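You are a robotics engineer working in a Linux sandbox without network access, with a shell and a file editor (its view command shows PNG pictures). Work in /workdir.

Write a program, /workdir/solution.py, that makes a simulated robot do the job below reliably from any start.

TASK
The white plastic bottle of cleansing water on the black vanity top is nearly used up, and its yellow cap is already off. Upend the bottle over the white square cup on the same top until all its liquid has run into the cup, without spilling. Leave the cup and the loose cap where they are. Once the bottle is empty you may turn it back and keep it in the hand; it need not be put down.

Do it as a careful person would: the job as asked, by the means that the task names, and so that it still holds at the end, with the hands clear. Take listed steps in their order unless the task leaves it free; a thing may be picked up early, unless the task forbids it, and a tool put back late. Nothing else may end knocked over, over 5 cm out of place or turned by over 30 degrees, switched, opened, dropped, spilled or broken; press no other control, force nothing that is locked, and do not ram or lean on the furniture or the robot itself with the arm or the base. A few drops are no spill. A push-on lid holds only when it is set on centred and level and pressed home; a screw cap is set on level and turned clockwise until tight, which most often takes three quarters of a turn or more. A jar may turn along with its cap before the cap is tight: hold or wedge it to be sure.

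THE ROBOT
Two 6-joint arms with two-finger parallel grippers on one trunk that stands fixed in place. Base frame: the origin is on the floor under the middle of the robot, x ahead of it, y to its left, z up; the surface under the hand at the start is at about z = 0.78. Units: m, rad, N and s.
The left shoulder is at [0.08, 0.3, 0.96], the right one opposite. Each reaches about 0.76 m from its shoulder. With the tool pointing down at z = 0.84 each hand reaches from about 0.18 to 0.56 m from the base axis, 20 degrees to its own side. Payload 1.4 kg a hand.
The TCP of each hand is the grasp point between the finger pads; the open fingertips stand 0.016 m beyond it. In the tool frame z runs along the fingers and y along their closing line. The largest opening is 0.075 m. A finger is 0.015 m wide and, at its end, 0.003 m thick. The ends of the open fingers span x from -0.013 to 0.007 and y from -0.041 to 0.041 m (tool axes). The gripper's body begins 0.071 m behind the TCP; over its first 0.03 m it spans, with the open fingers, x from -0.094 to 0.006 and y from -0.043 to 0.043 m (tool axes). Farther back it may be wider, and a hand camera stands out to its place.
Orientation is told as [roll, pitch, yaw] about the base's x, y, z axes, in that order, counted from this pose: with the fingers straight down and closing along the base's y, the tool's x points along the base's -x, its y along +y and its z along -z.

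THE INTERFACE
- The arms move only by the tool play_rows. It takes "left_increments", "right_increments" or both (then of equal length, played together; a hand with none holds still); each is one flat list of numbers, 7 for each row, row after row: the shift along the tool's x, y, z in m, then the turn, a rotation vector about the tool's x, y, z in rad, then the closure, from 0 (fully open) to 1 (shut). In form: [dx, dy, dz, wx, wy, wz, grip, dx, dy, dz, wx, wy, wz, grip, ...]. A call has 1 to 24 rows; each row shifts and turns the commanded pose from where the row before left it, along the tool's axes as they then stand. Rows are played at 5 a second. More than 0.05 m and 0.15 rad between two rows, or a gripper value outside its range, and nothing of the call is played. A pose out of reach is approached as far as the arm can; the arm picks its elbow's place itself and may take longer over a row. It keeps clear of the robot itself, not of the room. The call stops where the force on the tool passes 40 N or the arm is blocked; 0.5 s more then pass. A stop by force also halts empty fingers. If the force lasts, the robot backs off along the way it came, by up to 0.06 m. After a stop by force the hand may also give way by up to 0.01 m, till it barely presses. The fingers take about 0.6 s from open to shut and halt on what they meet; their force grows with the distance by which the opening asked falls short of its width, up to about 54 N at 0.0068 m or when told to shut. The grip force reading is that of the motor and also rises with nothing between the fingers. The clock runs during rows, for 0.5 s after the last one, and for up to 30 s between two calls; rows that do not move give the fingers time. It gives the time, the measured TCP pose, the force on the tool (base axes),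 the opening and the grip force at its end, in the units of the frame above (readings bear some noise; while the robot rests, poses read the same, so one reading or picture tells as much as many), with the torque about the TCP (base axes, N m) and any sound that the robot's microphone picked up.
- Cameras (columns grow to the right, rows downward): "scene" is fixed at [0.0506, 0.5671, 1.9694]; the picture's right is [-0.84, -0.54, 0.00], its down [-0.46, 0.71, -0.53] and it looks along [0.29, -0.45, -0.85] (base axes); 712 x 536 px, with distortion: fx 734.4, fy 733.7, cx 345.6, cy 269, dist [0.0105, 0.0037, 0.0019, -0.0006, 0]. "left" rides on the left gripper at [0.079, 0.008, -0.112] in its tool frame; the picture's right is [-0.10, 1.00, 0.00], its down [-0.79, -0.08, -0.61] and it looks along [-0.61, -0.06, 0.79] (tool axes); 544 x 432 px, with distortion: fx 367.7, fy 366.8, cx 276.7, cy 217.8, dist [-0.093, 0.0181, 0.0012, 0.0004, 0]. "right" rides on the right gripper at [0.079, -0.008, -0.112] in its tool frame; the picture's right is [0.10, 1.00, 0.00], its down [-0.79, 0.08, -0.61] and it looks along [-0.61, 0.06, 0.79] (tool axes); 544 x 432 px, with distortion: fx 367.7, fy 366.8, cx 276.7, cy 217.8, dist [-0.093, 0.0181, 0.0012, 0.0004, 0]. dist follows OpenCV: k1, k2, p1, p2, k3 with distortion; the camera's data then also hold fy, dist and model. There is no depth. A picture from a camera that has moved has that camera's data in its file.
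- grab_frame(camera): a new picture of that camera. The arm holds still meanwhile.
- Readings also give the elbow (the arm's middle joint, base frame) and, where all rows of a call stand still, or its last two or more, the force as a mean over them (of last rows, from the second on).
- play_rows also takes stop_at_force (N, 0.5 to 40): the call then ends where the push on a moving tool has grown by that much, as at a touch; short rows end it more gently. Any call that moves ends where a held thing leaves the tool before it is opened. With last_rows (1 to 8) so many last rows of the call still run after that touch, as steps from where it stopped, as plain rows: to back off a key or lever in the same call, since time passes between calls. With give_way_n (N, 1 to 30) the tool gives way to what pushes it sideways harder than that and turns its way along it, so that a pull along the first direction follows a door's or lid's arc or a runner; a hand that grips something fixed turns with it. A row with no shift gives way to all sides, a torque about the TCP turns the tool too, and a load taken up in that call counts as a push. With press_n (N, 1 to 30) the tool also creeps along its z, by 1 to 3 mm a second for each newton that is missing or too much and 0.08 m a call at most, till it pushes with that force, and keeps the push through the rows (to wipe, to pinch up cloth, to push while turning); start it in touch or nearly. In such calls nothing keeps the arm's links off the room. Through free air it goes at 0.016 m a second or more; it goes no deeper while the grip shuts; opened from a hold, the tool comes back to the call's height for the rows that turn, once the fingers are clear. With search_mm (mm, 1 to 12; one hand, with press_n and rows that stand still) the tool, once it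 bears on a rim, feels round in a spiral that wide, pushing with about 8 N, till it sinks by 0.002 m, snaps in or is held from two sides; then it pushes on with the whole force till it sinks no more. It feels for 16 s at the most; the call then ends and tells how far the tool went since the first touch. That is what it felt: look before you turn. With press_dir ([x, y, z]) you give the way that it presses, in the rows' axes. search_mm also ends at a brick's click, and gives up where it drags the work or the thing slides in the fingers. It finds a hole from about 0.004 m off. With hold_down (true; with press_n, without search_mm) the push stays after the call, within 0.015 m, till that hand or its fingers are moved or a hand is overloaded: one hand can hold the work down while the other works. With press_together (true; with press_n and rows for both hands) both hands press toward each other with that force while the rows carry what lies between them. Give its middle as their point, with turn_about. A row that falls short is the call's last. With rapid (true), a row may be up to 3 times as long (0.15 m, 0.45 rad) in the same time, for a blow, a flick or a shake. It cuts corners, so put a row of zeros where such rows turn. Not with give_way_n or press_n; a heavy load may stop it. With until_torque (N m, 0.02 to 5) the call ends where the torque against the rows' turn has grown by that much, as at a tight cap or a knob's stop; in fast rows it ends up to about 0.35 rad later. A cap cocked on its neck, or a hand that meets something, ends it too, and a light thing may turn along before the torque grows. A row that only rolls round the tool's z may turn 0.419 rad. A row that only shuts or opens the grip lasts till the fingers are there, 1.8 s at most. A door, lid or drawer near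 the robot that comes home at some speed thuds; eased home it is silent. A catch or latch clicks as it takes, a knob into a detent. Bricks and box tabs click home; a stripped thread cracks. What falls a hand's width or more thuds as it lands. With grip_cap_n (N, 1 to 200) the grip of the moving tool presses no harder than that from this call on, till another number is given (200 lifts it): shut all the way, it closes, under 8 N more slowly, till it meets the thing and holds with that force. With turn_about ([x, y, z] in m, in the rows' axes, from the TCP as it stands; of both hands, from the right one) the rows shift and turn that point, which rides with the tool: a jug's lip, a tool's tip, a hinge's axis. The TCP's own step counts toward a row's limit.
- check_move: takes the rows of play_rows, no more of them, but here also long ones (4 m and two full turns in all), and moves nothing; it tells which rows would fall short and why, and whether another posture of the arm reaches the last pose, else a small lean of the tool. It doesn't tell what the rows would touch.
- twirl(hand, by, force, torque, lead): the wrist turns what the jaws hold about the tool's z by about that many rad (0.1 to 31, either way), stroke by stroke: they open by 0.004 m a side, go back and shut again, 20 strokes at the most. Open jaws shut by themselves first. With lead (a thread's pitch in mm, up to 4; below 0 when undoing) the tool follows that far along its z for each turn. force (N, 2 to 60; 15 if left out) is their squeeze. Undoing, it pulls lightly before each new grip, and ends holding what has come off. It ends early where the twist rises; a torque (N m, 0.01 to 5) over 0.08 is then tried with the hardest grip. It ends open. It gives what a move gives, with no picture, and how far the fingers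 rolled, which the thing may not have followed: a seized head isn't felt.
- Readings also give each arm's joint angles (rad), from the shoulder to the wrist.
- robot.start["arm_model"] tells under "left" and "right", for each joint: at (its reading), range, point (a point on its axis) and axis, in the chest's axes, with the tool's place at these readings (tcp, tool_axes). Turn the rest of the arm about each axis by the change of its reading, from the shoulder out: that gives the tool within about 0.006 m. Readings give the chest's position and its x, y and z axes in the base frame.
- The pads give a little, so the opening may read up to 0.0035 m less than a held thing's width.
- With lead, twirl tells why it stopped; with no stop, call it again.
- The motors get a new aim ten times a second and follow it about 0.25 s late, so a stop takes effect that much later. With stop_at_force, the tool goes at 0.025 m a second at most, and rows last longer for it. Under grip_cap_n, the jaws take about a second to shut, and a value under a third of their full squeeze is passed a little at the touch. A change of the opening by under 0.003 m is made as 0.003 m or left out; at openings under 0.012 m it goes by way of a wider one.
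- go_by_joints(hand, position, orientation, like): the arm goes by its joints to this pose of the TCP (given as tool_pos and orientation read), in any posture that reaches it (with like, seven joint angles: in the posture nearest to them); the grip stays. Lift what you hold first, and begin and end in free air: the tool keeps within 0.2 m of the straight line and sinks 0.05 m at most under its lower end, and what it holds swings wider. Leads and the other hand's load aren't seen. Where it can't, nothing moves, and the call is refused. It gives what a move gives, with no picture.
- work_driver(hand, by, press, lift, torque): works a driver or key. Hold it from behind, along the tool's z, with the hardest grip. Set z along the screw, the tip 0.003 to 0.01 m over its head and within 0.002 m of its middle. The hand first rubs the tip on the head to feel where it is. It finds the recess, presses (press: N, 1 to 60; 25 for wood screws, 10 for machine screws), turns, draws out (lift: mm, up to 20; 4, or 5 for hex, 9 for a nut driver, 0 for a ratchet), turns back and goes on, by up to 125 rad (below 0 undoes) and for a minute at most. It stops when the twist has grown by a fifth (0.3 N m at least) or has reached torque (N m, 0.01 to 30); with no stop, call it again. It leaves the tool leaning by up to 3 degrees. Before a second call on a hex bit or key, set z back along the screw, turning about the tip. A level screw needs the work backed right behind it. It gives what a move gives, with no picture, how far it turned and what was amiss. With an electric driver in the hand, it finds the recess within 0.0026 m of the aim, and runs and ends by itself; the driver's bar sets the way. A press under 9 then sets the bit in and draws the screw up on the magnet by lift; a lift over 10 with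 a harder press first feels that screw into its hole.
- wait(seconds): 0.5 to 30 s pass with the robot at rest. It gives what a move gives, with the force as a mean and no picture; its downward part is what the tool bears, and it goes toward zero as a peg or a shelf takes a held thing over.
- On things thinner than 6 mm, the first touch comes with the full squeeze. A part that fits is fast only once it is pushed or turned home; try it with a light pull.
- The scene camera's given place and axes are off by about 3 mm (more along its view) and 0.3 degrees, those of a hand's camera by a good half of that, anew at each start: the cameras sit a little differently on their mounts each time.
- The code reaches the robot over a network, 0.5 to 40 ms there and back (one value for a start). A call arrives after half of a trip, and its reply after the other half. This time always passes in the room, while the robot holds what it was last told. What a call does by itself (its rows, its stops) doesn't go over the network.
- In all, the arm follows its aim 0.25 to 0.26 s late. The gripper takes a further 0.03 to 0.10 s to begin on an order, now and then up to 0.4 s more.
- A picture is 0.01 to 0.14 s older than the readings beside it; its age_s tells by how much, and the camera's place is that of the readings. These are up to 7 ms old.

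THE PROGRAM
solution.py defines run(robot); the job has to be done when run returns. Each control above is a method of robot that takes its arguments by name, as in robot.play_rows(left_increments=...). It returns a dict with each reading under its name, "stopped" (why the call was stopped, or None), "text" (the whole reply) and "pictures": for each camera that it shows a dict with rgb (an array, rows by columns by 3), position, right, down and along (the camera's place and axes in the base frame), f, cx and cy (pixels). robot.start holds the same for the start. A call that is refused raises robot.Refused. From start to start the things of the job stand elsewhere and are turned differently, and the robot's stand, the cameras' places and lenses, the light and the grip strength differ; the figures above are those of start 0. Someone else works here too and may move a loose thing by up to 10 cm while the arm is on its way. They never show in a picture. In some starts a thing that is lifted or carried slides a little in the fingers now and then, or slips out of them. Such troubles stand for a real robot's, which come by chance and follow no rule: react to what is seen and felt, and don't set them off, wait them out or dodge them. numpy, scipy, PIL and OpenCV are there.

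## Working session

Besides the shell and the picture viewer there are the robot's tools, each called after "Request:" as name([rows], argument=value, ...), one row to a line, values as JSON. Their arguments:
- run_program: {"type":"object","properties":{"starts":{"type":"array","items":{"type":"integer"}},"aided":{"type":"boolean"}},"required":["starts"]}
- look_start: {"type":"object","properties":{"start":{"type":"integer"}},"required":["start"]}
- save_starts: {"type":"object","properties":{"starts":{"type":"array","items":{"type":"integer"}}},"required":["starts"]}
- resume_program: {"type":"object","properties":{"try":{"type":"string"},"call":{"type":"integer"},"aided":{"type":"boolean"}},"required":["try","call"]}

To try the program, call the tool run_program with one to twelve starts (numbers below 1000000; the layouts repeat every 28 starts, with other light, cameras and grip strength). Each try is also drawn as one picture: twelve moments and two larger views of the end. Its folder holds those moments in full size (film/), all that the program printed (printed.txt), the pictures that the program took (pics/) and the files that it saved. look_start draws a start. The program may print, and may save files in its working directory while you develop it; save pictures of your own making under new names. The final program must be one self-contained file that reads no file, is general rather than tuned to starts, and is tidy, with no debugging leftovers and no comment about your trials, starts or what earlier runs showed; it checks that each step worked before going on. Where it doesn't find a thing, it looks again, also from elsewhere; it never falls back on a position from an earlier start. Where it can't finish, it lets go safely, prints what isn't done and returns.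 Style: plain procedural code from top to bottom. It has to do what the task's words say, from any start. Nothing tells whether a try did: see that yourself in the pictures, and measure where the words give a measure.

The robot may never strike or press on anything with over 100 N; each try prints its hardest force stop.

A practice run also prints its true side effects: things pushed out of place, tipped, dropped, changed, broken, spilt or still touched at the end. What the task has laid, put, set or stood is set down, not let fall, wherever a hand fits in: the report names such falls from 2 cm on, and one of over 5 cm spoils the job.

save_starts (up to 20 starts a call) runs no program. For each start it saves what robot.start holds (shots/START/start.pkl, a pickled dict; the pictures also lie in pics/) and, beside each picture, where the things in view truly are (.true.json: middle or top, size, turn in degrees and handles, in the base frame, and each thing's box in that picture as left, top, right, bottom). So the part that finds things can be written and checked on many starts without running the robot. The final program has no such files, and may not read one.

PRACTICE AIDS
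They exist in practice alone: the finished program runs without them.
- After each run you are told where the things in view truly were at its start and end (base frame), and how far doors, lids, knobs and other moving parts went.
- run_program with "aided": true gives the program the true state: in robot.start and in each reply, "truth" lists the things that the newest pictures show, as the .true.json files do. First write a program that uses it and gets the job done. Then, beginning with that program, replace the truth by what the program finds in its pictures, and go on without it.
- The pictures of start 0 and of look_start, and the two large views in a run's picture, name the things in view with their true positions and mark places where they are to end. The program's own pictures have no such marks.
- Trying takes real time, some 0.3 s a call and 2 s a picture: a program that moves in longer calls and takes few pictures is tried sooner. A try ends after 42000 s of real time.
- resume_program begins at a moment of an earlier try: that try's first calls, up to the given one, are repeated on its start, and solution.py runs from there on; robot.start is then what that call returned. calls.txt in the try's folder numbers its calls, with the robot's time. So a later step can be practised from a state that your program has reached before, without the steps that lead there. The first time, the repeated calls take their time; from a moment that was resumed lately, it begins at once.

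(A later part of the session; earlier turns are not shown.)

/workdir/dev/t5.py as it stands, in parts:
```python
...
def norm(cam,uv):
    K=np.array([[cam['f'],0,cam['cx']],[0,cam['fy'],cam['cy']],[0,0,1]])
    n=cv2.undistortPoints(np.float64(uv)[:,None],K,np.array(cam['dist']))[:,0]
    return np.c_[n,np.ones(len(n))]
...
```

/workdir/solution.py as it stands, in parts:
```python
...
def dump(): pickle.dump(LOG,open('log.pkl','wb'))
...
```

View /workdir/pics/z.png

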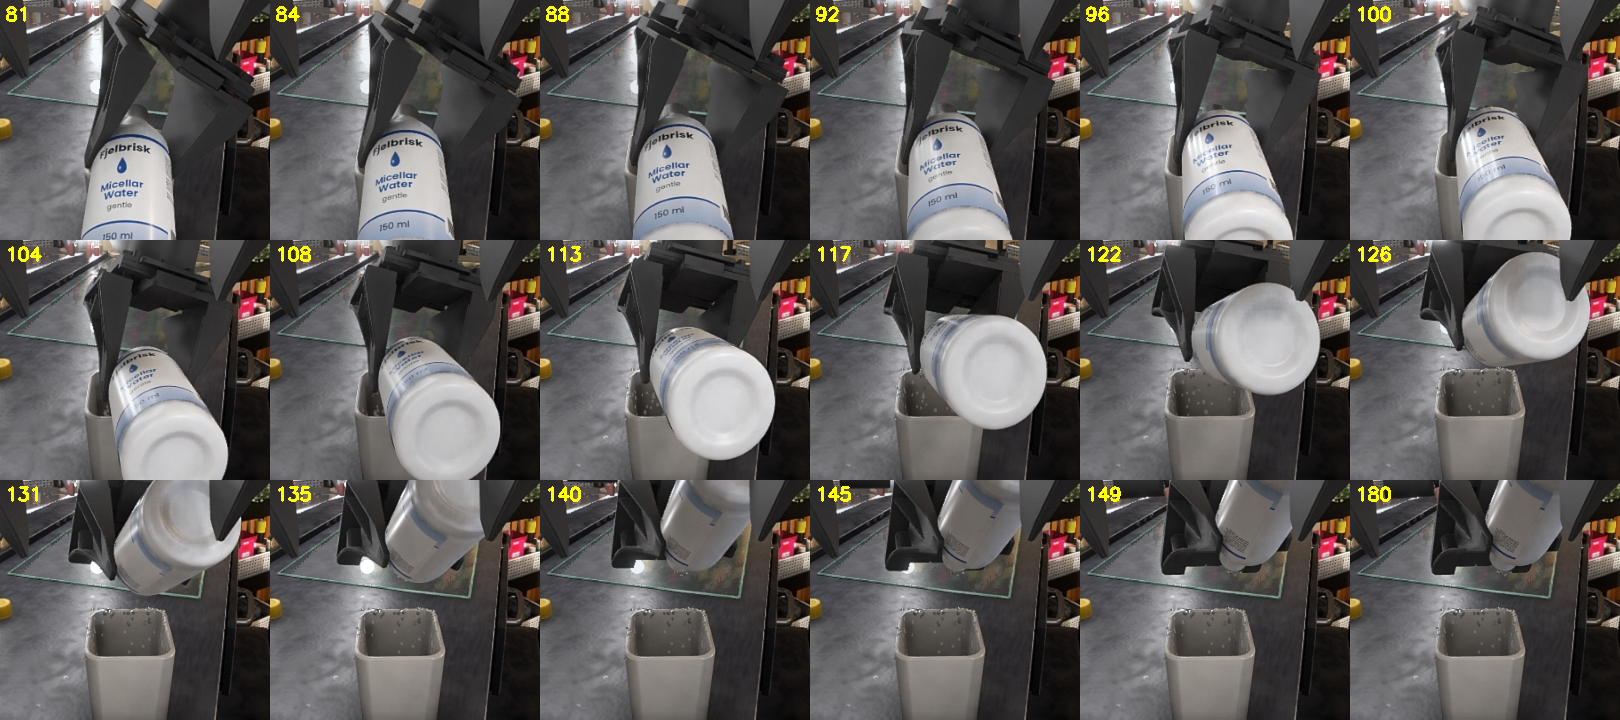

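View /workdir/pics/z2.png

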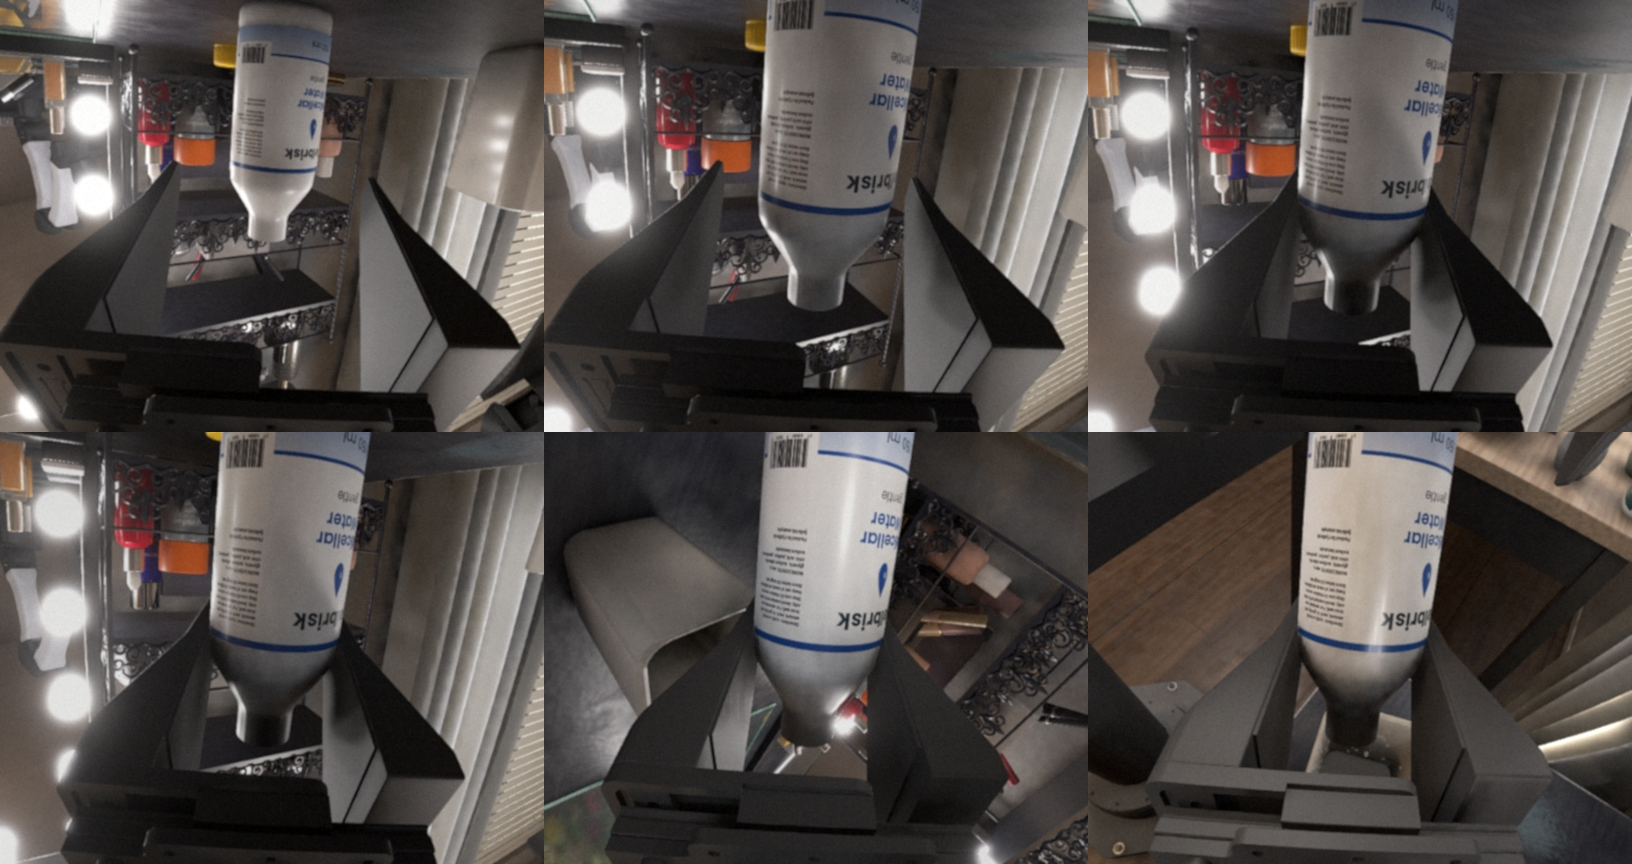

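```bash
cd /workdir; sed -n 8,18p runs/007_start0/calls.txt | cut -c1-260; grep -E "^ right" runs/007_start0/out.txt | tail -2; python3 -c "
import pickle
L=pickle.load(open('runs/007_start0/log.pkl','rb'))
r=[r for t,c,r in L if t=='ready'][0]
print({k:v for k,v in r.items() if k not in('pictures','truth') and not k.startswith('left')})
"
```

```text
8 14.1 s play_rows
9 14.1 s grab_frame
10 16.0 s play_rows
11 16.1 s grab_frame
12 17.6 s play_rows
13 23.0 s play_rows
14 26.7 s play_rows
15 26.7 s grab_frame
16 26.7 s grab_frame
17 28.3 s play_rows
18 28.3 s grab_frame
 right t 16.0 dp [-0.0026 -0.0013 -0.0124] dR [-0.7  1.6 -0.1] q [ 0.45   0.372  2.168 -0.634  1.529 -0.066] F [-0.1, -0.8, -3.3] w 0.0444 25.2
 right t 26.7 dp [-0.0101 -0.0028  0.0006] dR [-5.4 -1.  10.8] q [0.909 0.709 1.374 0.342 2.096 1.792] F [-2.2, -4.9, -0.7] w 0.0444 24.9
{'stopped': None, 'text': 'taken', 'time': 26.7, 'right_tool_pos': [0.4649, 0.1446, 0.9187], 'right_orientation': [0.838, -0.227, -1.185], 'right_wrist_force': [-2.2, -4.9, -0.7], 'right_ft_torque': [0.03, -0.01, 0.06], 'right_gripper_width': 0.0444, 'right_gripper_force': 24.9, 'right_joint angles': [0.909, 0.709, 0.0, 1.374, 0.342, 2.096, 1.792], 'right_elbow': [0.178, -0.1491, 1.1598], 'right hand out of reach, approached as far as the arm can': 'row 16 (row 16: the arm would meet the other arm; short by 0.003 m and 0.052 rad)', "right joints allow a turn about the tool's z of": [0.175, 0.0], 'chest position': [0.0001, 0.0, 0.9599], 'chest axes': [[1.0, 0.0, 0.0], [0.0, 1.0, 0.0], [0.0, 0.0, 1.0]], 'taken': ''}
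```

```bash
mkdir -p /workdir/src; cd /workdir/src; cat > p1_head.py <<'E'
"""Empty the bottle of cleansing water into the square cup.

1. Both hand cameras look over the vanity top. Their pictures calibrate the arms, whose
   joint readings are some degrees off, and show where the bottle and the cup stand.
2. One hand takes the bottle from the side, just under its shoulder.
3. It carries the bottle to the cup and upends it slowly, with the lip low over the cup
   and the gripper above the stream. It lets it drain, turns it back and draws away.
"""
import itertools

import cv2
import numpy as np
from scipy.ndimage import maximum_filter
from scipy.optimize import least_squares
from scipy.spatial.transform import Rotation

HANDS = ("left", "right")
UP = np.array([0.0, 0.0, 1.0])
DEG = np.pi / 180

# The things (m). Their own frames have the origin in the middle of the foot and z up.
TOP_Z = 0.78
BOTTLE_PROFILE = [(0.0, 0.0203), (0.003, 0.0238), (0.007, 0.0245), (0.086, 0.0245),
                  (0.093, 0.023), (0.1116, 0.0113), (0.125, 0.0113)]    # height, radius
BOTTLE_HEIGHT, NECK_RADIUS = BOTTLE_PROFILE[-1]
CUP_HEIGHT = 0.092
CUP_RADIUS = 0.045                        # to the corners of its rim
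SEARCH_X, SEARCH_Y = (0.28, 0.82), (-0.36, 0.36)


# ---------------------------------------------------------------- kinematics

JOINTS = [0, 1, 3, 4, 5, 6]               # the six of the seven listed joints that move
FINGERS_DOWN = np.diag([-1.0, 1.0, -1.0])


def turn(vector):
    """The rotation matrix of a rotation vector."""
    return Rotation.from_rotvec(vector).as_matrix()


def turn_between(start, end):
    """The rotation vector that takes the axes start to the axes end."""
    return Rotation.from_matrix(end @ start.T).as_rotvec()


def unit(vector):
    return vector / np.linalg.norm(vector, axis=-1, keepdims=True)


def read_tool(reply, hand):
    axes = Rotation.from_euler("xyz", reply[hand + "_orientation"]).as_matrix() @ FINGERS_DOWN
    return np.array(reply[hand + "_tool_pos"]), axes


def read_joints(reply, hand):
    return np.array(reply[hand + "_joint angles"])[JOINTS]


def read_camera(picture):
    axes = np.column_stack([picture["right"], picture["down"], picture["along"]])
    return np.array(picture["position"]), Rotation.from_matrix(axes).as_matrix()


def make_arm(start, hand):
    """An arm's geometry, what it was last told, and its errors (all zero as yet)."""
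    model = start["arm_model"][hand]
    chest, chest_axes = np.array(start["chest position"]), np.array(start["chest axes"]).T
    tool, tool_axes = read_tool(start, hand)
    camera, camera_axes = read_camera(start["pictures"][hand])
    low, high = np.array(model["range"])[JOINTS].T
    return {"hand": hand, "side": 1 if hand == "left" else -1,
            "at": np.array(model["at"])[JOINTS], "low": low, "high": high,
            "points": np.array(model["point"])[JOINTS] @ chest_axes.T + chest,
            "axes": unit(np.array(model["axis"])[JOINTS] @ chest_axes.T),
            "tcp": chest_axes @ model["tcp"] + chest,
            "tool_axes": Rotation.from_matrix(chest_axes @ np.array(model["tool_axes"]).T).as_matrix(),
            "camera": tool_axes.T @ (camera - tool), "camera_axes": tool_axes.T @ camera_axes,
            "q": read_joints(start, hand), "told": (tool, tool_axes), "grip": 0.0,
            "errors": np.zeros(len(ARM_ERROR_SIZES)), "guess": np.zeros(len(ARM_ERROR_SIZES))}


def chain(arm, q):
    """The tool's place and axes, and each joint's point and axis, as the readings q tell them."""
    axes, shift = np.eye(3), np.zeros(3)
    points, directions = np.zeros((6, 3)), np.zeros((6, 3))
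    for i, step in enumerate(turn(arm["axes"] * (q - arm["at"])[:, None])):
        points[i], directions[i] = axes @ arm["points"][i] + shift, axes @ arm["axes"][i]
        axes = axes @ step
        shift = points[i] - axes @ arm["points"][i]
    return axes @ arm["tcp"] + shift, axes @ arm["tool_axes"], points, directions


# Likely sizes of an arm's errors: joint offsets, shift of the whole arm, shift and turn
# of its camera on the mount, and sag (rad for each m that the shoulder reaches out).
ARM_ERROR_SIZES = np.r_[np.array([0.6, 0.6, 0.6, 3.5, 3.0, 3.5]) * DEG, [0.002] * 3,
                        [0.0015] * 3, [0.2 * DEG] * 3, 0.015]
SCENE_ERROR_SIZES = np.r_[[0.004] * 3, [0.3 * DEG] * 3]


def true_chain(arm, q):
    """Like chain, with the arm's errors. The tool's place is read rightly in the start posture."""
    errors = arm["errors"]
    if arm.get("shift_of") is not errors:
        arm["shift_of"] = errors
        arm["shift"] = arm["tcp"] - chain(arm, arm["at"] + errors[:6])[0] + errors[6:9]
    offsets = errors[:6].copy()
    offsets[1] += errors[15] * 0.25 * (np.sin(q[1]) - np.sin(arm["at"][1]))
    tool, axes, points, directions = chain(arm, q + offsets)
    return tool + arm["shift"], axes, points + arm["shift"], directions


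def true_tool(arm, q):
    return true_chain(arm, q)[:2]


def camera_on_tool(arm):
    return arm["camera"] + arm["errors"][9:12], turn(arm["errors"][12:15]) @ arm["camera_axes"]


def within_range(arm, q):
    """q, kept off the joints' stops and off the stretched-out elbow."""
    q = np.clip(q, arm["low"] + 0.06, arm["high"] - 0.06)
    q[2] = max(q[2], 0.5)
    return q


def solve_pose(arm, place, axes, q):
    """Joint readings near q that truly put the tool at this pose, or None."""
    for _ in range(40):
        tool, tool_axes, points, directions = true_chain(arm, q)
        miss = np.r_[place - tool, 0.2 * turn_between(tool_axes, axes)]
        if np.linalg.norm(miss) < 1e-4:
            return q
        jacobian = np.hstack([np.cross(directions, tool - points), 0.2 * directions]).T
        step = np.linalg.solve(jacobian.T @ jacobian + 1e-5 * np.eye(6), jacobian.T @ miss)
        q = within_range(arm, q + step * min(1.0, 0.4 / np.abs(step).max()))
    return None
E
cat > p2_vision.py <<'E'


# ---------------------------------------------------------------- outlines in pictures

def round_rings(profile, count=40):
    angles = np.arange(count) * 2 * np.pi / count
    return np.array([[r * np.cos(a), r * np.sin(a), z] for z, r in profile for a in angles])


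def square_ring(z, half_x, half_y, corner):
    """A rectangle with rounded corners."""
    angles = (np.arange(24) + 0.5) * np.pi / 12
    x, y = np.cos(angles), np.sin(angles)
    return np.column_stack([np.sign(x) * (half_x - corner) + corner * x,
                            np.sign(y) * (half_y - corner) + corner * y, np.full(24, z)])


# Each shape: the corners of its convex parts, and the inner edge of its opening.
SHAPES = {
    "bottle": {"parts": [round_rings(BOTTLE_PROFILE[:-1]), round_rings(BOTTLE_PROFILE[-2:])],
               "opening": round_rings([(BOTTLE_HEIGHT, NECK_RADIUS - 0.0005)]), "yaws": [0.0]},
    "cup": {"parts": [np.vstack([square_ring(0.0046, 0.0312, 0.0291, 0.0123),
                                 square_ring(CUP_HEIGHT, 0.0361, 0.0341, 0.012)])],
            "opening": square_ring(CUP_HEIGHT, 0.0322, 0.0302, 0.0082), "yaws": np.arange(0, 90, 15) * DEG},
}


def finger_corners(width, side):
    """The corners of one finger, in the tool's frame."""
    corners = np.array([[-0.005, 0.001, 0.018], [0.007, 0.001, 0.018], [0.007, 0.012, -0.02],
                        [-0.035, 0.004, -0.005], [-0.065, 0.01, -0.026], [-0.094, 0.0, -0.047],
                        [-0.094, 0.02, -0.05], [-0.045, 0.026, -0.05], [0.007, 0.03, -0.05],
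                        [0.007, 0.0, -0.05]])
    return (corners + [0, width / 2, 0]) * [1, side, 1]


def to_pixels(view, points):
    """Where points, given in the camera's frame, show in its picture."""
    depth = np.maximum(points[..., 2], 0.01)
    x, y = points[..., 0] / depth, points[..., 1] / depth
    k1, k2, p1, p2, k3 = view["dist"]
    r = np.minimum(x * x + y * y, 1.6)
    k = 1 + r * (k1 + r * (k2 + r * k3))
    bent = [x * k + 2 * p1 * x * y + p2 * (r + 2 * x * x), y * k + p1 * (r + 2 * y * y) + 2 * p2 * x * y]
    return np.stack(bent, axis=-1) * view["focal"] + view["centre"]


def make_view(job, camera, picture):
    """A picture with its camera's data, its edge directions and the part that the fingers leave free."""
    grey = picture["rgb"].astype(np.float32).mean(axis=2)
    view = {"camera": camera, "pose": read_camera(picture),
            "focal": np.array([picture["f"], picture.get("fy", picture["f"])]),
            "centre": np.array([picture["cx"], picture["cy"]]),
            "dist": np.array(picture.get("dist", np.zeros(5)), float),
            "grey": cv2.GaussianBlur((grey + 5) ** 0.75, (0, 0), 0.8),
            "free": np.zeros(grey.shape, np.uint8)}
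    view["free"][3:-3, 3:-3] = 1
    if camera in HANDS:
        arm = job["arms"][camera]
        view["q"] = read_joints(job["reply"], camera)
        palm = np.array([[x, y, -0.056] for x in (-0.094, 0.008) for y in (-0.06, 0.06)])
        width = job["reply"][camera + "_gripper_width"]
        hidden = np.zeros_like(view["free"])
        for corners in (palm, finger_corners(width, 1), finger_corners(width, -1)):
            pixels = to_pixels(view, (corners - arm["camera"]) @ arm["camera_axes"])
            cv2.fillConvexPoly(hidden, cv2.convexHull(pixels.astype(np.int32)), 1)
        view["free"][cv2.dilate(hidden, np.ones((13, 13), np.uint8)) > 0] = 0
    log = cv2.GaussianBlur(np.log(grey + 15), (0, 0), 0.9)
    gx, gy = cv2.Sobel(log, -1, 1, 0) / 8, cv2.Sobel(log, -1, 0, 1) / 8
    size = np.sqrt(gx * gx + gy * gy + 0.025 ** 2)
    gx, gy = gx / size, gy / size
    edges = cv2.GaussianBlur(np.dstack([gx, gy, gx * gx - gy * gy, 2 * gx * gy]), (0, 0), 1.0)
    view["edges"] = edges * view["free"][..., None]
    return view


def view_pose(job, view):
    """Where the camera truly was, by the present calibration."""
    if view["camera"] == "scene":
        errors = job["scene_errors"]
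        return view["pose"][0] + errors[:3], turn(errors[3:]) @ view["pose"][1]
    arm = job["arms"][view["camera"]]
    return compose(true_tool(arm, view["q"]), camera_on_tool(arm))


def compose(outer, inner):
    return outer[0] + outer[1] @ inner[0], outer[1] @ inner[1]


def seen_from(frame, pose):
    return frame[1].T @ (pose[0] - frame[0]), frame[1].T @ pose[1]


def standing(place):
    """The pose of an upright thing at place = (x, y, z, yaw)."""
    return place[:3], turn(place[3] * UP)


def walk_hull(view, corners, pose, step):
    """Points along the outline of a convex part, their outward normals, and the outline in pixels."""
    def pixels_of(points):
        return to_pixels(view, points @ pose[1].T + pose[0])

    seen = corners @ pose[1].T + pose[0]
    hull = cv2.convexHull(np.float32(seen[:, :2] / np.maximum(seen[:, 2:], 0.01)), returnPoints=False).ravel()
    loop = corners[np.r_[hull, hull[0]]]
    border = pixels_of(loop)
    way = np.r_[0, np.cumsum(np.linalg.norm(np.diff(border, axis=0), axis=1))]
    count = int(np.clip(way[-1] / step, 4, 400))
    stations = (np.arange(count) + 0.5) * way[-1] / count
    behind, points, ahead = [np.column_stack([np.interp((stations + d) % way[-1], way, c) for c in loop.T])
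                             for d in (-0.7, 0.0, 0.7)]
    tangents = pixels_of(ahead) - pixels_of(behind) + 1e-9
    return points, unit(tangents[:, ::-1] * [1, -1]), np.float32(border)


def outline(view, name, pose, step):
    """A thing's edges at a pose in the camera's frame: points on it, and normals from light to dark."""
    def depth_inside(points, border):
        pixels = to_pixels(view, points @ pose[1].T + pose[0]).tolist()
        return np.array([cv2.pointPolygonTest(border, pixel, True) for pixel in pixels])

    parts = [walk_hull(view, corners, pose, step) for corners in SHAPES[name]["parts"]]
    edges = []
    for part in parts:
        keep = np.ones(len(part[0]), bool)
        for other in parts:
            if other is not part:
                keep &= depth_inside(part[0], other[2]) < -0.5
        edges.append((part[0][keep], part[1][keep]))
    opening = SHAPES[name]["opening"]
    if unit(pose[1] @ opening.mean(axis=0) + pose[0]) @ pose[1][:, 2] < -0.25:
        points, normals, _ = walk_hull(view, opening, pose, step)
        keep = np.max([depth_inside(points, part[2]) for part in parts], axis=0) > 2.0
        edges.append((points[keep], -normals[keep]))
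    return np.vstack([e[0] for e in edges]), np.vstack([e[1] for e in edges])


def sample(image, pixels):
    columns = np.clip(pixels[..., 0] + 0.5, 0, image.shape[1] - 1).astype(int)
    rows = np.clip(pixels[..., 1] + 0.5, 0, image.shape[0] - 1).astype(int)
    return image[rows, columns]


def edge_score(view, points, normals):
    """How well the picture's edges follow an outline: about 0 by chance, 1 at best."""
    nx, ny = normals.T
    wanted = np.column_stack([-0.3 * nx, -0.3 * ny, 0.7 * (nx * nx - ny * ny), 1.4 * nx * ny])
    return np.einsum("...ij,ij->...", sample(view["edges"], to_pixels(view, points)), wanted) / len(normals)


def nearest_edges(view, pixels, normals, reach):
    """The clearest edge across the outline within reach pixels of each point, and a weight for it."""
    offsets = np.arange(-reach - 1, reach + 1.01, 0.5)
    profile = 0
    for aside in (-1, 0, 1):
        spots = np.float32((pixels + aside * normals[:, ::-1] * [1, -1])[:, None] + offsets[:, None] * normals[:, None])
        profile = profile + cv2.remap(view["grey"], spots[..., 0], spots[..., 1], cv2.INTER_LINEAR,
                                      borderMode=cv2.BORDER_REPLICATE) / 3
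    drop = profile[:, :-2] - profile[:, 2:]
    strength, offsets = np.maximum(drop, -0.6 * drop), offsets[2:-2]
    before, here, after = strength[:, :-2], strength[:, 1:-1], strength[:, 2:]
    merit = np.sqrt(here) * ((here >= before) & (here > after)) * np.exp(-0.6 * (offsets / reach) ** 2)
    best = np.arange(len(pixels)), merit.argmax(axis=1)
    bend = np.minimum(before[best] - 2 * here[best] + after[best], -1e-6)
    shifts = offsets[best[1]] + 0.25 * np.clip((before[best] - after[best]) / bend, -1, 1)
    weights = np.clip(here[best] - 0.2, 0, 1) * (merit[best] > 0) * sample(view["free"], pixels)
    return pixels + shifts[:, None] * normals, weights


THING_MIDDLE = np.array([0.0, 0.0, 0.06])


def nudged(pose, change):
    """A pose, shifted by change[:3] and turned about the thing's middle by change[3:]."""
    axes = turn(change[3:]) @ pose[1]
    return pose[0] + change[:3] + (pose[1] - axes) @ THING_MIDDLE, axes


def change_between(start, end):
    return np.r_[end[0] - start[0] + (end[1] - start[1]) @ THING_MIDDLE, turn_between(start[1], end[1])]


def fit_outline(view, name, pose, slack):
    """Fit a thing's outline to the picture, from a pose that is up to slack (m) off.

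    Gives None where too little of it shows, else the fitted pose in the camera's frame, its
    edge score, and the linear misfit (rows @ change + rest, in standard deviations) around it.
    """
    middle = pose[0] + pose[1] @ THING_MIDDLE
    if middle[2] < 0.05:
        return None
    points, normals = outline(view, name, pose, 3.0)
    points = points @ pose[1].T + pose[0]
    if sample(view["free"], to_pixels(view, points)).mean() < 0.35:
        return None
    distance = np.linalg.norm(middle)
    steps = np.linspace(-slack, slack, 2 * int(slack * view["focal"][0] / distance / 1.5) + 3)
    shifts = np.array([[x, y, 0] + ahead * slack * unit(middle) for x in steps for y in steps for ahead in (-1, 0, 1)])
    scores = edge_score(view, points[::2] + shifts[:, None], normals[::2])
    change = np.r_[shifts[np.argmax(scores - 0.03 * (shifts ** 2).sum(axis=1) / slack ** 2)], 0, 0, 0]
    leeway = np.r_[[2 * slack] * 3, [0.04] * 3] + np.r_[0, 0, 0, 0.1 * np.abs(pose[1][:, 2])]
    for reach in (4, 3, 2, 2):
        now = nudged(pose, change)
        points, normals = outline(view, name, now, 3.0)
        pixels = to_pixels(view, points @ now[1].T + now[0])
        targets, weights = nearest_edges(view, pixels, normals, reach)
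        moved = [nudged(now, 1e-5 * e) for e in np.eye(6)]
        slopes = np.column_stack([((to_pixels(view, points @ m[1].T + m[0]) - pixels) * normals).sum(axis=1) / 1e-5
                                  for m in moved])
        misses, step = ((pixels - targets) * normals).sum(axis=1), np.zeros(6)
        for _ in range(8):
            trust = weights / np.hypot(1, (slopes @ step + misses) / (0.25 * reach))
            step = -np.linalg.lstsq(np.vstack([slopes * trust[:, None], np.diag(1 / leeway)]),
                                    np.r_[misses * trust, change / leeway], rcond=None)[0]
        change = change + step
    pose = nudged(pose, change)
    points = points @ pose[1].T + pose[0]
    shown = sample(view["free"], to_pixels(view, points)).mean()
    if shown < 0.35:
        return None
    basis, rows = np.linalg.qr(slopes * trust[:, None])
    floor = np.r_[[0.0005 + 0.003 * distance] * 2, 0.0005 + 0.008 * distance, [0.01] * 3]
    whiten = np.linalg.inv(np.linalg.cholesky(np.eye(6) + (rows * floor ** 2) @ rows.T))
    return {"view": view, "pose": pose, "shown": shown, "score": edge_score(view, points, normals) / shown,
            "rows": whiten @ rows, "rest": whiten @ basis.T @ ((slopes @ step + misses) * trust)}


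def misfit(sighting, pose):
    """How far a pose in the camera's frame is from what a fitted outline showed."""
    return sighting["rows"] @ change_between(sighting["pose"], pose) + sighting["rest"]


def search_top(job, views, name, x_range, y_range):
    """The upright place in this area whose outline the views support best, and that support."""
    cell, tile = 0.004, 12
    xs, ys = [np.arange(np.ceil((high - low) / cell / tile) * tile) * cell + low for low, high in (x_range, y_range)]
    grid = np.stack(np.meshgrid(xs, ys, [TOP_Z], indexing="ij"), axis=-1)[:, :, 0]
    yaws = SHAPES[name]["yaws"]
    support = np.zeros((len(yaws), len(xs), len(ys)))
    for view in views:
        camera = view_pose(job, view)
        scores = np.zeros_like(support)
        for i, j in itertools.product(range(0, len(xs), tile), range(0, len(ys), tile)):
            feet = (grid[i:i + tile, j:j + tile] - camera[0]) @ camera[1]
            foot = feet.mean(axis=(0, 1))
            if foot[2] < 0.08 or not sample(view["free"], to_pixels(view, feet + camera[1][2] * 0.06)).any():
                continue
            for k, yaw in enumerate(yaws):
                axes = camera[1].T @ turn(yaw * UP)
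                points, normals = outline(view, name, (foot, axes), 0.007 * view["focal"][0] / foot[2])
                scores[k, i:i + tile, j:j + tile] = edge_score(view, feet[:, :, None] + points @ axes.T, normals)
        support += np.maximum(maximum_filter(scores, size=(1, 5, 5)) - 0.15, 0) + 0.1 * scores
    k, i, j = np.unravel_index(support.argmax(), support.shape)
    return np.r_[grid[i, j], yaws[k]], support.max()
E
cat > p3_calib.py <<'E'


# ---------------------------------------------------------------- calibration

def calibrate_wrist(job, arm, views):
    """Find an arm's joint offsets roughly, from features that its camera saw in several postures."""
    detector = cv2.SIFT_create(nfeatures=1500, contrastThreshold=0.015)
    rays, descriptors = [], []
    for view in views:
        image = np.uint8(255 * (view["grey"] / view["grey"].max()) ** 0.8)
        spots, described = detector.detectAndCompute(image, cv2.erode(view["free"], np.ones((9, 9), np.uint8)))
        if len(spots) < 2:
            raise RuntimeError(f"the {arm['hand']} camera shows nothing")
        lens = np.vstack([np.column_stack([np.diag(view["focal"]), view["centre"]]), UP])
        flat = cv2.undistortPoints(np.array([[s.pt] for s in spots]), lens, view["dist"])[:, 0]
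        rays.append(np.column_stack([flat, np.ones(len(flat))]))
        descriptors.append(described)
    pairs = []
    for i, j in itertools.combinations(range(len(views)), 2):
        matches = [a for a, b in cv2.BFMatcher().knnMatch(descriptors[i], descriptors[j], k=2)
                   if a.distance < 0.72 * b.distance]
        pairs.append((i, j, rays[i][[m.queryIdx for m in matches]], rays[j][[m.trainIdx for m in matches]]))

    def misses(scaled, tolerance):
        arm["errors"] = np.r_[scaled, np.zeros(len(ARM_ERROR_SIZES) - 6)] * ARM_ERROR_SIZES
        poses = [view_pose(job, view) for view in views]
        off_line = []
        for i, j, first, second in pairs:
            first, second, base = first @ poses[i][1].T, second @ poses[j][1].T, poses[j][0] - poses[i][0]
            across = np.cross(base, first), np.cross(base, second)
            off_line.append((across[0] * second).sum(axis=1) / np.linalg.norm(np.hstack(across), axis=1))
        off_line = np.concatenate(off_line) * views[0]["focal"][0] / tolerance
        return np.r_[off_line / np.hypot(1, off_line), 1.5 * scaled]

    scaled = np.zeros(6)
    for tolerance in (12.0, 5.0, 2.0):
        scaled = least_squares(misses, scaled, args=(tolerance,), diff_step=None, max_nfev=30).x
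    agreeing = np.count_nonzero(np.abs(misses(scaled, 2.0)[:-6]) < 0.6)
    arm["guess"] = arm["errors"] * [i in (3, 4, 5) for i in range(len(ARM_ERROR_SIZES))]
    return agreeing


def adjust(job):
    """Fit the errors of arms and cameras, and the places of the things, to all sightings so far."""
    arms, stands = list(job["arms"].values()), job["stands"]
    arm_sizes = np.minimum(ARM_ERROR_SIZES, 1.5 * DEG)
    sizes = np.r_[np.tile(arm_sizes, 2), SCENE_ERROR_SIZES, np.tile([0.1, 0.1, 0.002, 1.0], len(stands))]
    expected = np.concatenate([arm["guess"] for arm in arms] + [np.zeros(6)]
                              + [[*stand["place"][:2], TOP_Z, stand["place"][3]] for stand in stands])
    present = np.concatenate([arm["errors"] for arm in arms] + [job["scene_errors"]] + [s["place"] for s in stands])
    count = len(arm_sizes)

    def misses(scaled):
        values = expected + scaled * sizes
        arms[0]["errors"], arms[1]["errors"], job["scene_errors"], places = np.split(
            values, [count, 2 * count, 2 * count + 6])
        rows = [scaled]
        for stand, place in zip(stands, places.reshape(-1, 4)):
            stand["place"] = place
            pose = standing(place)
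            for sighting in stand["sightings"]:
                seen = seen_from(view_pose(job, sighting["view"]), pose)
                miss = misfit(sighting, seen)
                rows.append(miss / (1 + miss @ miss / 16) ** 0.35)
        return np.concatenate(rows)

    misses(least_squares(misses, (present - expected) / sizes, max_nfev=8).x)
E
cat > p4_motion.py <<'E'


# ---------------------------------------------------------------- moving and looking

def play(job, arm, postures, **options):
    """Play one row for each posture. Tells whether all of them were followed."""
    hand = arm["hand"]
    for first in range(0, len(postures), 24):
        rows = []
        for q in postures[first:first + 24]:
            (place, axes), (told, told_axes) = chain(arm, q)[:2], arm["told"]
            rows += [*told_axes.T @ (place - told), *told_axes.T @ turn_between(told_axes, axes), arm["grip"]]
            arm["q"], arm["told"] = q, (place, axes)
        reply = job["robot"].play_rows(**{hand + "_increments": [float(value) for value in rows]}, **options)
        job["reply"] = reply
        if reply["stopped"] or any("out of reach" in key for key in reply):
            arm["q"] = read_joints(reply, hand)
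            arm["told"] = chain(arm, arm["q"])[:2]
            return False
    return True


def move(job, arm, postures, speed=0.18, turn_speed=0.6):
    """Go through the postures, at no more than speed (m/s) and turn_speed (rad/s), easing in and out."""
    corners = [arm["q"], *postures]
    path = np.vstack([np.linspace(a, b, 8, endpoint=False) for a, b in zip(corners, corners[1:])] + [corners[-1]])
    poses = [chain(arm, q)[:2] for q in path]
    lasts = [max(np.linalg.norm(b[0] - a[0]) / speed, np.linalg.norm(turn_between(a[1], b[1])) / turn_speed, 1e-6)
             for a, b in zip(poses, poses[1:])]
    clock = np.r_[0, np.cumsum(lasts)]
    paces = np.r_[0.4, np.ones(int(np.ceil(5 * clock[-1]))), 0.4, 0.0]
    times = np.cumsum(paces) / paces.sum() * clock[-1]
    return play(job, arm, np.column_stack([np.interp(times, clock, angles) for angles in path.T]))


def set_grip(job, arm, closure, **options):
    arm["grip"] = closure
    play(job, arm, [arm["q"]] * 5, **options)


def look(job, *cameras):
    return [make_view(job, c, job["robot"].grab_frame(camera=c)["pictures"][c]) for c in cameras]


def look_posture(arm, eye, target, roll=0.0):
    """The posture with the camera at eye and the target in the part of its picture clear of the fingers."""
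    along = unit(np.subtract(target, eye))
    right = unit(np.cross(UP, along))
    camera, camera_axes = camera_on_tool(arm)
    axes = np.column_stack([right, np.cross(along, right), along])
    axes = axes @ turn([0, 0, roll]) @ turn([-0.27, 0, 0]) @ camera_axes.T
    return solve_pose(arm, eye - axes @ camera, axes, arm["at"])
E
cat > p5_find.py <<'E'


# ---------------------------------------------------------------- finding the things

# Views over the top for the left hand (the right one mirrors them): eye, target, roll.
# The last one is where a hand waits and watches, out of the other's way.
SURVEY = [((0.40, 0.34, 1.17), (0.56, 0.04, 0.82), -0.6), ((0.36, 0.24, 1.20), (0.52, -0.04, 0.82), 0.5),
          ((0.27, 0.14, 1.16), (0.60, 0.02, 0.82), 0.0), ((0.22, 0.22, 1.10), (0.62, 0.00, 0.84), -0.4),
          ((0.22, 0.36, 1.16), (0.54, 0.00, 0.83), 0.0)]


def survey(job, arm):
    """Lift the hand and look over the top from several postures."""
    tool, axes = true_tool(arm, arm["q"])
    arm["grip"] = 0.9
    move(job, arm, [solve_pose(arm, tool + [-0.02, 0, 0.14], axes, arm["q"])])
    views = []
    for eye, target, roll in SURVEY:
        mirror = np.array([1, arm["side"], 1])
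        q = look_posture(arm, mirror * eye, mirror * target, arm["side"] * roll)
        if q is not None and move(job, arm, [q]):
            views += look(job, arm["hand"])
    return views
E
cat > ../dev/e6.py <<'E'


def run(robot):
    import pickle
    job = {"robot": robot, "reply": robot.start, "arms": {h: make_arm(robot.start, h) for h in HANDS}, "scene_errors": np.zeros(6), "stands": []}
    log=[]
    class P:
        def play_rows(s,**k):
            r=robot.play_rows(**k);s.r=r
            if r['stopped'] or any('out of reach' in x for x in r):print(r['text'][-400:])
            return r
        def grab_frame(s,camera):
            r=robot.grab_frame(camera=camera);log.append((camera,s.r,r['pictures'][camera]));return r
    job['robot']=P()
    for h in HANDS: survey(job, job["arms"][h])
    look(job,'scene')
    pickle.dump((robot.start,log),open('log.pkl','wb'))
E
cat p1_head.py p2_vision.py p3_calib.py p4_motion.py p5_find.py > ../dev/sol.py; cd ../dev; python3 - <<'E'
from sol import *
import pickle
np.set_printoptions(precision=2,suppress=True)
st=pickle.load(open('../shots/0/start.pkl','rb'))
for h in HANDS:
    arm=make_arm(st,h);m=np.array([1,arm['side'],1])
    for e,t,r in SURVEY:
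        q=look_posture(arm,m*e,m*t,arm['side']*r);print(h,q,None if q is None else true_tool(arm,q)[0])
E
cat sol.py e6.py > ../solution.py
```

```text
left None None
left None None
left [0.56 0.3  1.04 1.4  1.66 0.3 ] [0.38 0.1  1.09]
left [ 0.24 -0.26  1.86  0.89  1.26  0.26] [0.34 0.17 1.06]
left [-0.04 -0.22  1.52  1.45  1.13 -0.7 ] [0.3  0.26 1.11]
right None None
right None None
right [0.56 0.3  1.04 1.4  1.65 0.29] [ 0.38 -0.1   1.09]
right [ 0.24 -0.25  1.86  0.9   1.26  0.25] [ 0.34 -0.17  1.06]
right [-0.04 -0.21  1.51  1.45  1.13 -0.7 ] [ 0.31 -0.26  1.11]
```

```bash
cd /workdir; ls; ls src dev; cat src/p1_head.py
```

```text
dev
lst.py
mont.py
pics
runs
shots
solution.py
src
start0
dev:
e1.py
e2.py
e3.py
e4.py
e5.py
e6.py
kin.py
mv.py
pnp.pkl
pnp2.pkl
sfm.pkl
sol.py
t1.py
t2.py
t3.py
t4.py
t5.py
t6.py
t7.py
t8.py
t9.py
vis0.py
vis1.py

src:
p1_head.py
p2_vision.py
p3_calib.py
p4_motion.py
p5_find.py
"""Empty the bottle of cleansing water into the square cup.

1. Both hand cameras look over the vanity top. Their pictures calibrate the arms, whose
   joint readings are some degrees off, and show where the bottle and the cup stand.
2. One hand takes the bottle from the side, just under its shoulder.
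3. It carries the bottle to the cup and upends it slowly, with the lip low over the cup
   and the gripper above the stream. It lets it drain, turns it back and draws away.
"""
import itertools

import cv2
import numpy as np
from scipy.ndimage import maximum_filter
from scipy.optimize import least_squares
from scipy.spatial.transform import Rotation

HANDS = ("left", "right")
UP = np.array([0.0, 0.0, 1.0])
DEG = np.pi / 180

# The things (m). Their own frames have the origin in the middle of the foot and z up.
TOP_Z = 0.78
BOTTLE_PROFILE = [(0.0, 0.0203), (0.003, 0.0238), (0.007, 0.0245), (0.086, 0.0245),
                  (0.093, 0.023), (0.1116, 0.0113), (0.125, 0.0113)]    # height, radius
BOTTLE_HEIGHT, NECK_RADIUS = BOTTLE_PROFILE[-1]
CUP_HEIGHT = 0.092
CUP_RADIUS = 0.045                        # to the corners of its rim
SEARCH_X, SEARCH_Y = (0.28, 0.82), (-0.36, 0.36)


# ---------------------------------------------------------------- kinematics

JOINTS = [0, 1, 3, 4, 5, 6]               # the six of the seven listed joints that move
FINGERS_DOWN = np.diag([-1.0, 1.0, -1.0])


def turn(vector):
    """The rotation matrix of a rotation vector."""
    return Rotation.from_rotvec(vector).as_matrix()


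def turn_between(start, end):
    """The rotation vector that takes the axes start to the axes end."""
    return Rotation.from_matrix(end @ start.T).as_rotvec()


def unit(vector):
    return vector / np.linalg.norm(vector, axis=-1, keepdims=True)


def read_tool(reply, hand):
    axes = Rotation.from_euler("xyz", reply[hand + "_orientation"]).as_matrix() @ FINGERS_DOWN
    return np.array(reply[hand + "_tool_pos"]), axes


def read_joints(reply, hand):
    return np.array(reply[hand + "_joint angles"])[JOINTS]


def read_camera(picture):
    axes = np.column_stack([picture["right"], picture["down"], picture["along"]])
    return np.array(picture["position"]), Rotation.from_matrix(axes).as_matrix()


def make_arm(start, hand):
    """An arm's geometry, what it was last told, and its errors (all zero as yet)."""
    model = start["arm_model"][hand]
    chest, chest_axes = np.array(start["chest position"]), np.array(start["chest axes"]).T
    tool, tool_axes = read_tool(start, hand)
    camera, camera_axes = read_camera(start["pictures"][hand])
    low, high = np.array(model["range"])[JOINTS].T
    return {"hand": hand, "side": 1 if hand == "left" else -1,
            "at": np.array(model["at"])[JOINTS], "low": low, "high": high,
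            "points": np.array(model["point"])[JOINTS] @ chest_axes.T + chest,
            "axes": unit(np.array(model["axis"])[JOINTS] @ chest_axes.T),
            "tcp": chest_axes @ model["tcp"] + chest,
            "tool_axes": Rotation.from_matrix(chest_axes @ np.array(model["tool_axes"]).T).as_matrix(),
            "camera": tool_axes.T @ (camera - tool), "camera_axes": tool_axes.T @ camera_axes,
            "q": read_joints(start, hand), "told": (tool, tool_axes), "grip": 0.0,
            "errors": np.zeros(len(ARM_ERROR_SIZES)), "guess": np.zeros(len(ARM_ERROR_SIZES))}


def chain(arm, q):
    """The tool's place and axes, and each joint's point and axis, as the readings q tell them."""
    axes, shift = np.eye(3), np.zeros(3)
    points, directions = np.zeros((6, 3)), np.zeros((6, 3))
    for i, step in enumerate(turn(arm["axes"] * (q - arm["at"])[:, None])):
        points[i], directions[i] = axes @ arm["points"][i] + shift, axes @ arm["axes"][i]
        axes = axes @ step
        shift = points[i] - axes @ arm["points"][i]
    return axes @ arm["tcp"] + shift, axes @ arm["tool_axes"], points, directions


# Likely sizes of an arm's errors: joint offsets, shift of the whole arm, shift and turn
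# of its camera on the mount, and sag (rad for each m that the shoulder reaches out).
ARM_ERROR_SIZES = np.r_[np.array([0.6, 0.6, 0.6, 3.5, 3.0, 3.5]) * DEG, [0.002] * 3,
                        [0.0015] * 3, [0.2 * DEG] * 3, 0.015]
SCENE_ERROR_SIZES = np.r_[[0.004] * 3, [0.3 * DEG] * 3]


def true_chain(arm, q):
    """Like chain, with the arm's errors. The tool's place is read rightly in the start posture."""
    errors = arm["errors"]
    if arm.get("shift_of") is not errors:
        arm["shift_of"] = errors
        arm["shift"] = arm["tcp"] - chain(arm, arm["at"] + errors[:6])[0] + errors[6:9]
    offsets = errors[:6].copy()
    offsets[1] += errors[15] * 0.25 * (np.sin(q[1]) - np.sin(arm["at"][1]))
    tool, axes, points, directions = chain(arm, q + offsets)
    return tool + arm["shift"], axes, points + arm["shift"], directions


def true_tool(arm, q):
    return true_chain(arm, q)[:2]


def camera_on_tool(arm):
    return arm["camera"] + arm["errors"][9:12], turn(arm["errors"][12:15]) @ arm["camera_axes"]


def within_range(arm, q):
    """q, kept off the joints' stops and off the stretched-out elbow."""
    q = np.clip(q, arm["low"] + 0.06, arm["high"] - 0.06)
    q[2] = max(q[2], 0.5)
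    return q


def solve_pose(arm, place, axes, q):
    """Joint readings near q that truly put the tool at this pose, or None."""
    for _ in range(40):
        tool, tool_axes, points, directions = true_chain(arm, q)
        miss = np.r_[place - tool, 0.2 * turn_between(tool_axes, axes)]
        if np.linalg.norm(miss) < 1e-4:
            return q
        jacobian = np.hstack([np.cross(directions, tool - points), 0.2 * directions]).T
        step = np.linalg.solve(jacobian.T @ jacobian + 1e-5 * np.eye(6), jacobian.T @ miss)
        q = within_range(arm, q + step * min(1.0, 0.4 / np.abs(step).max()))
    return None
```

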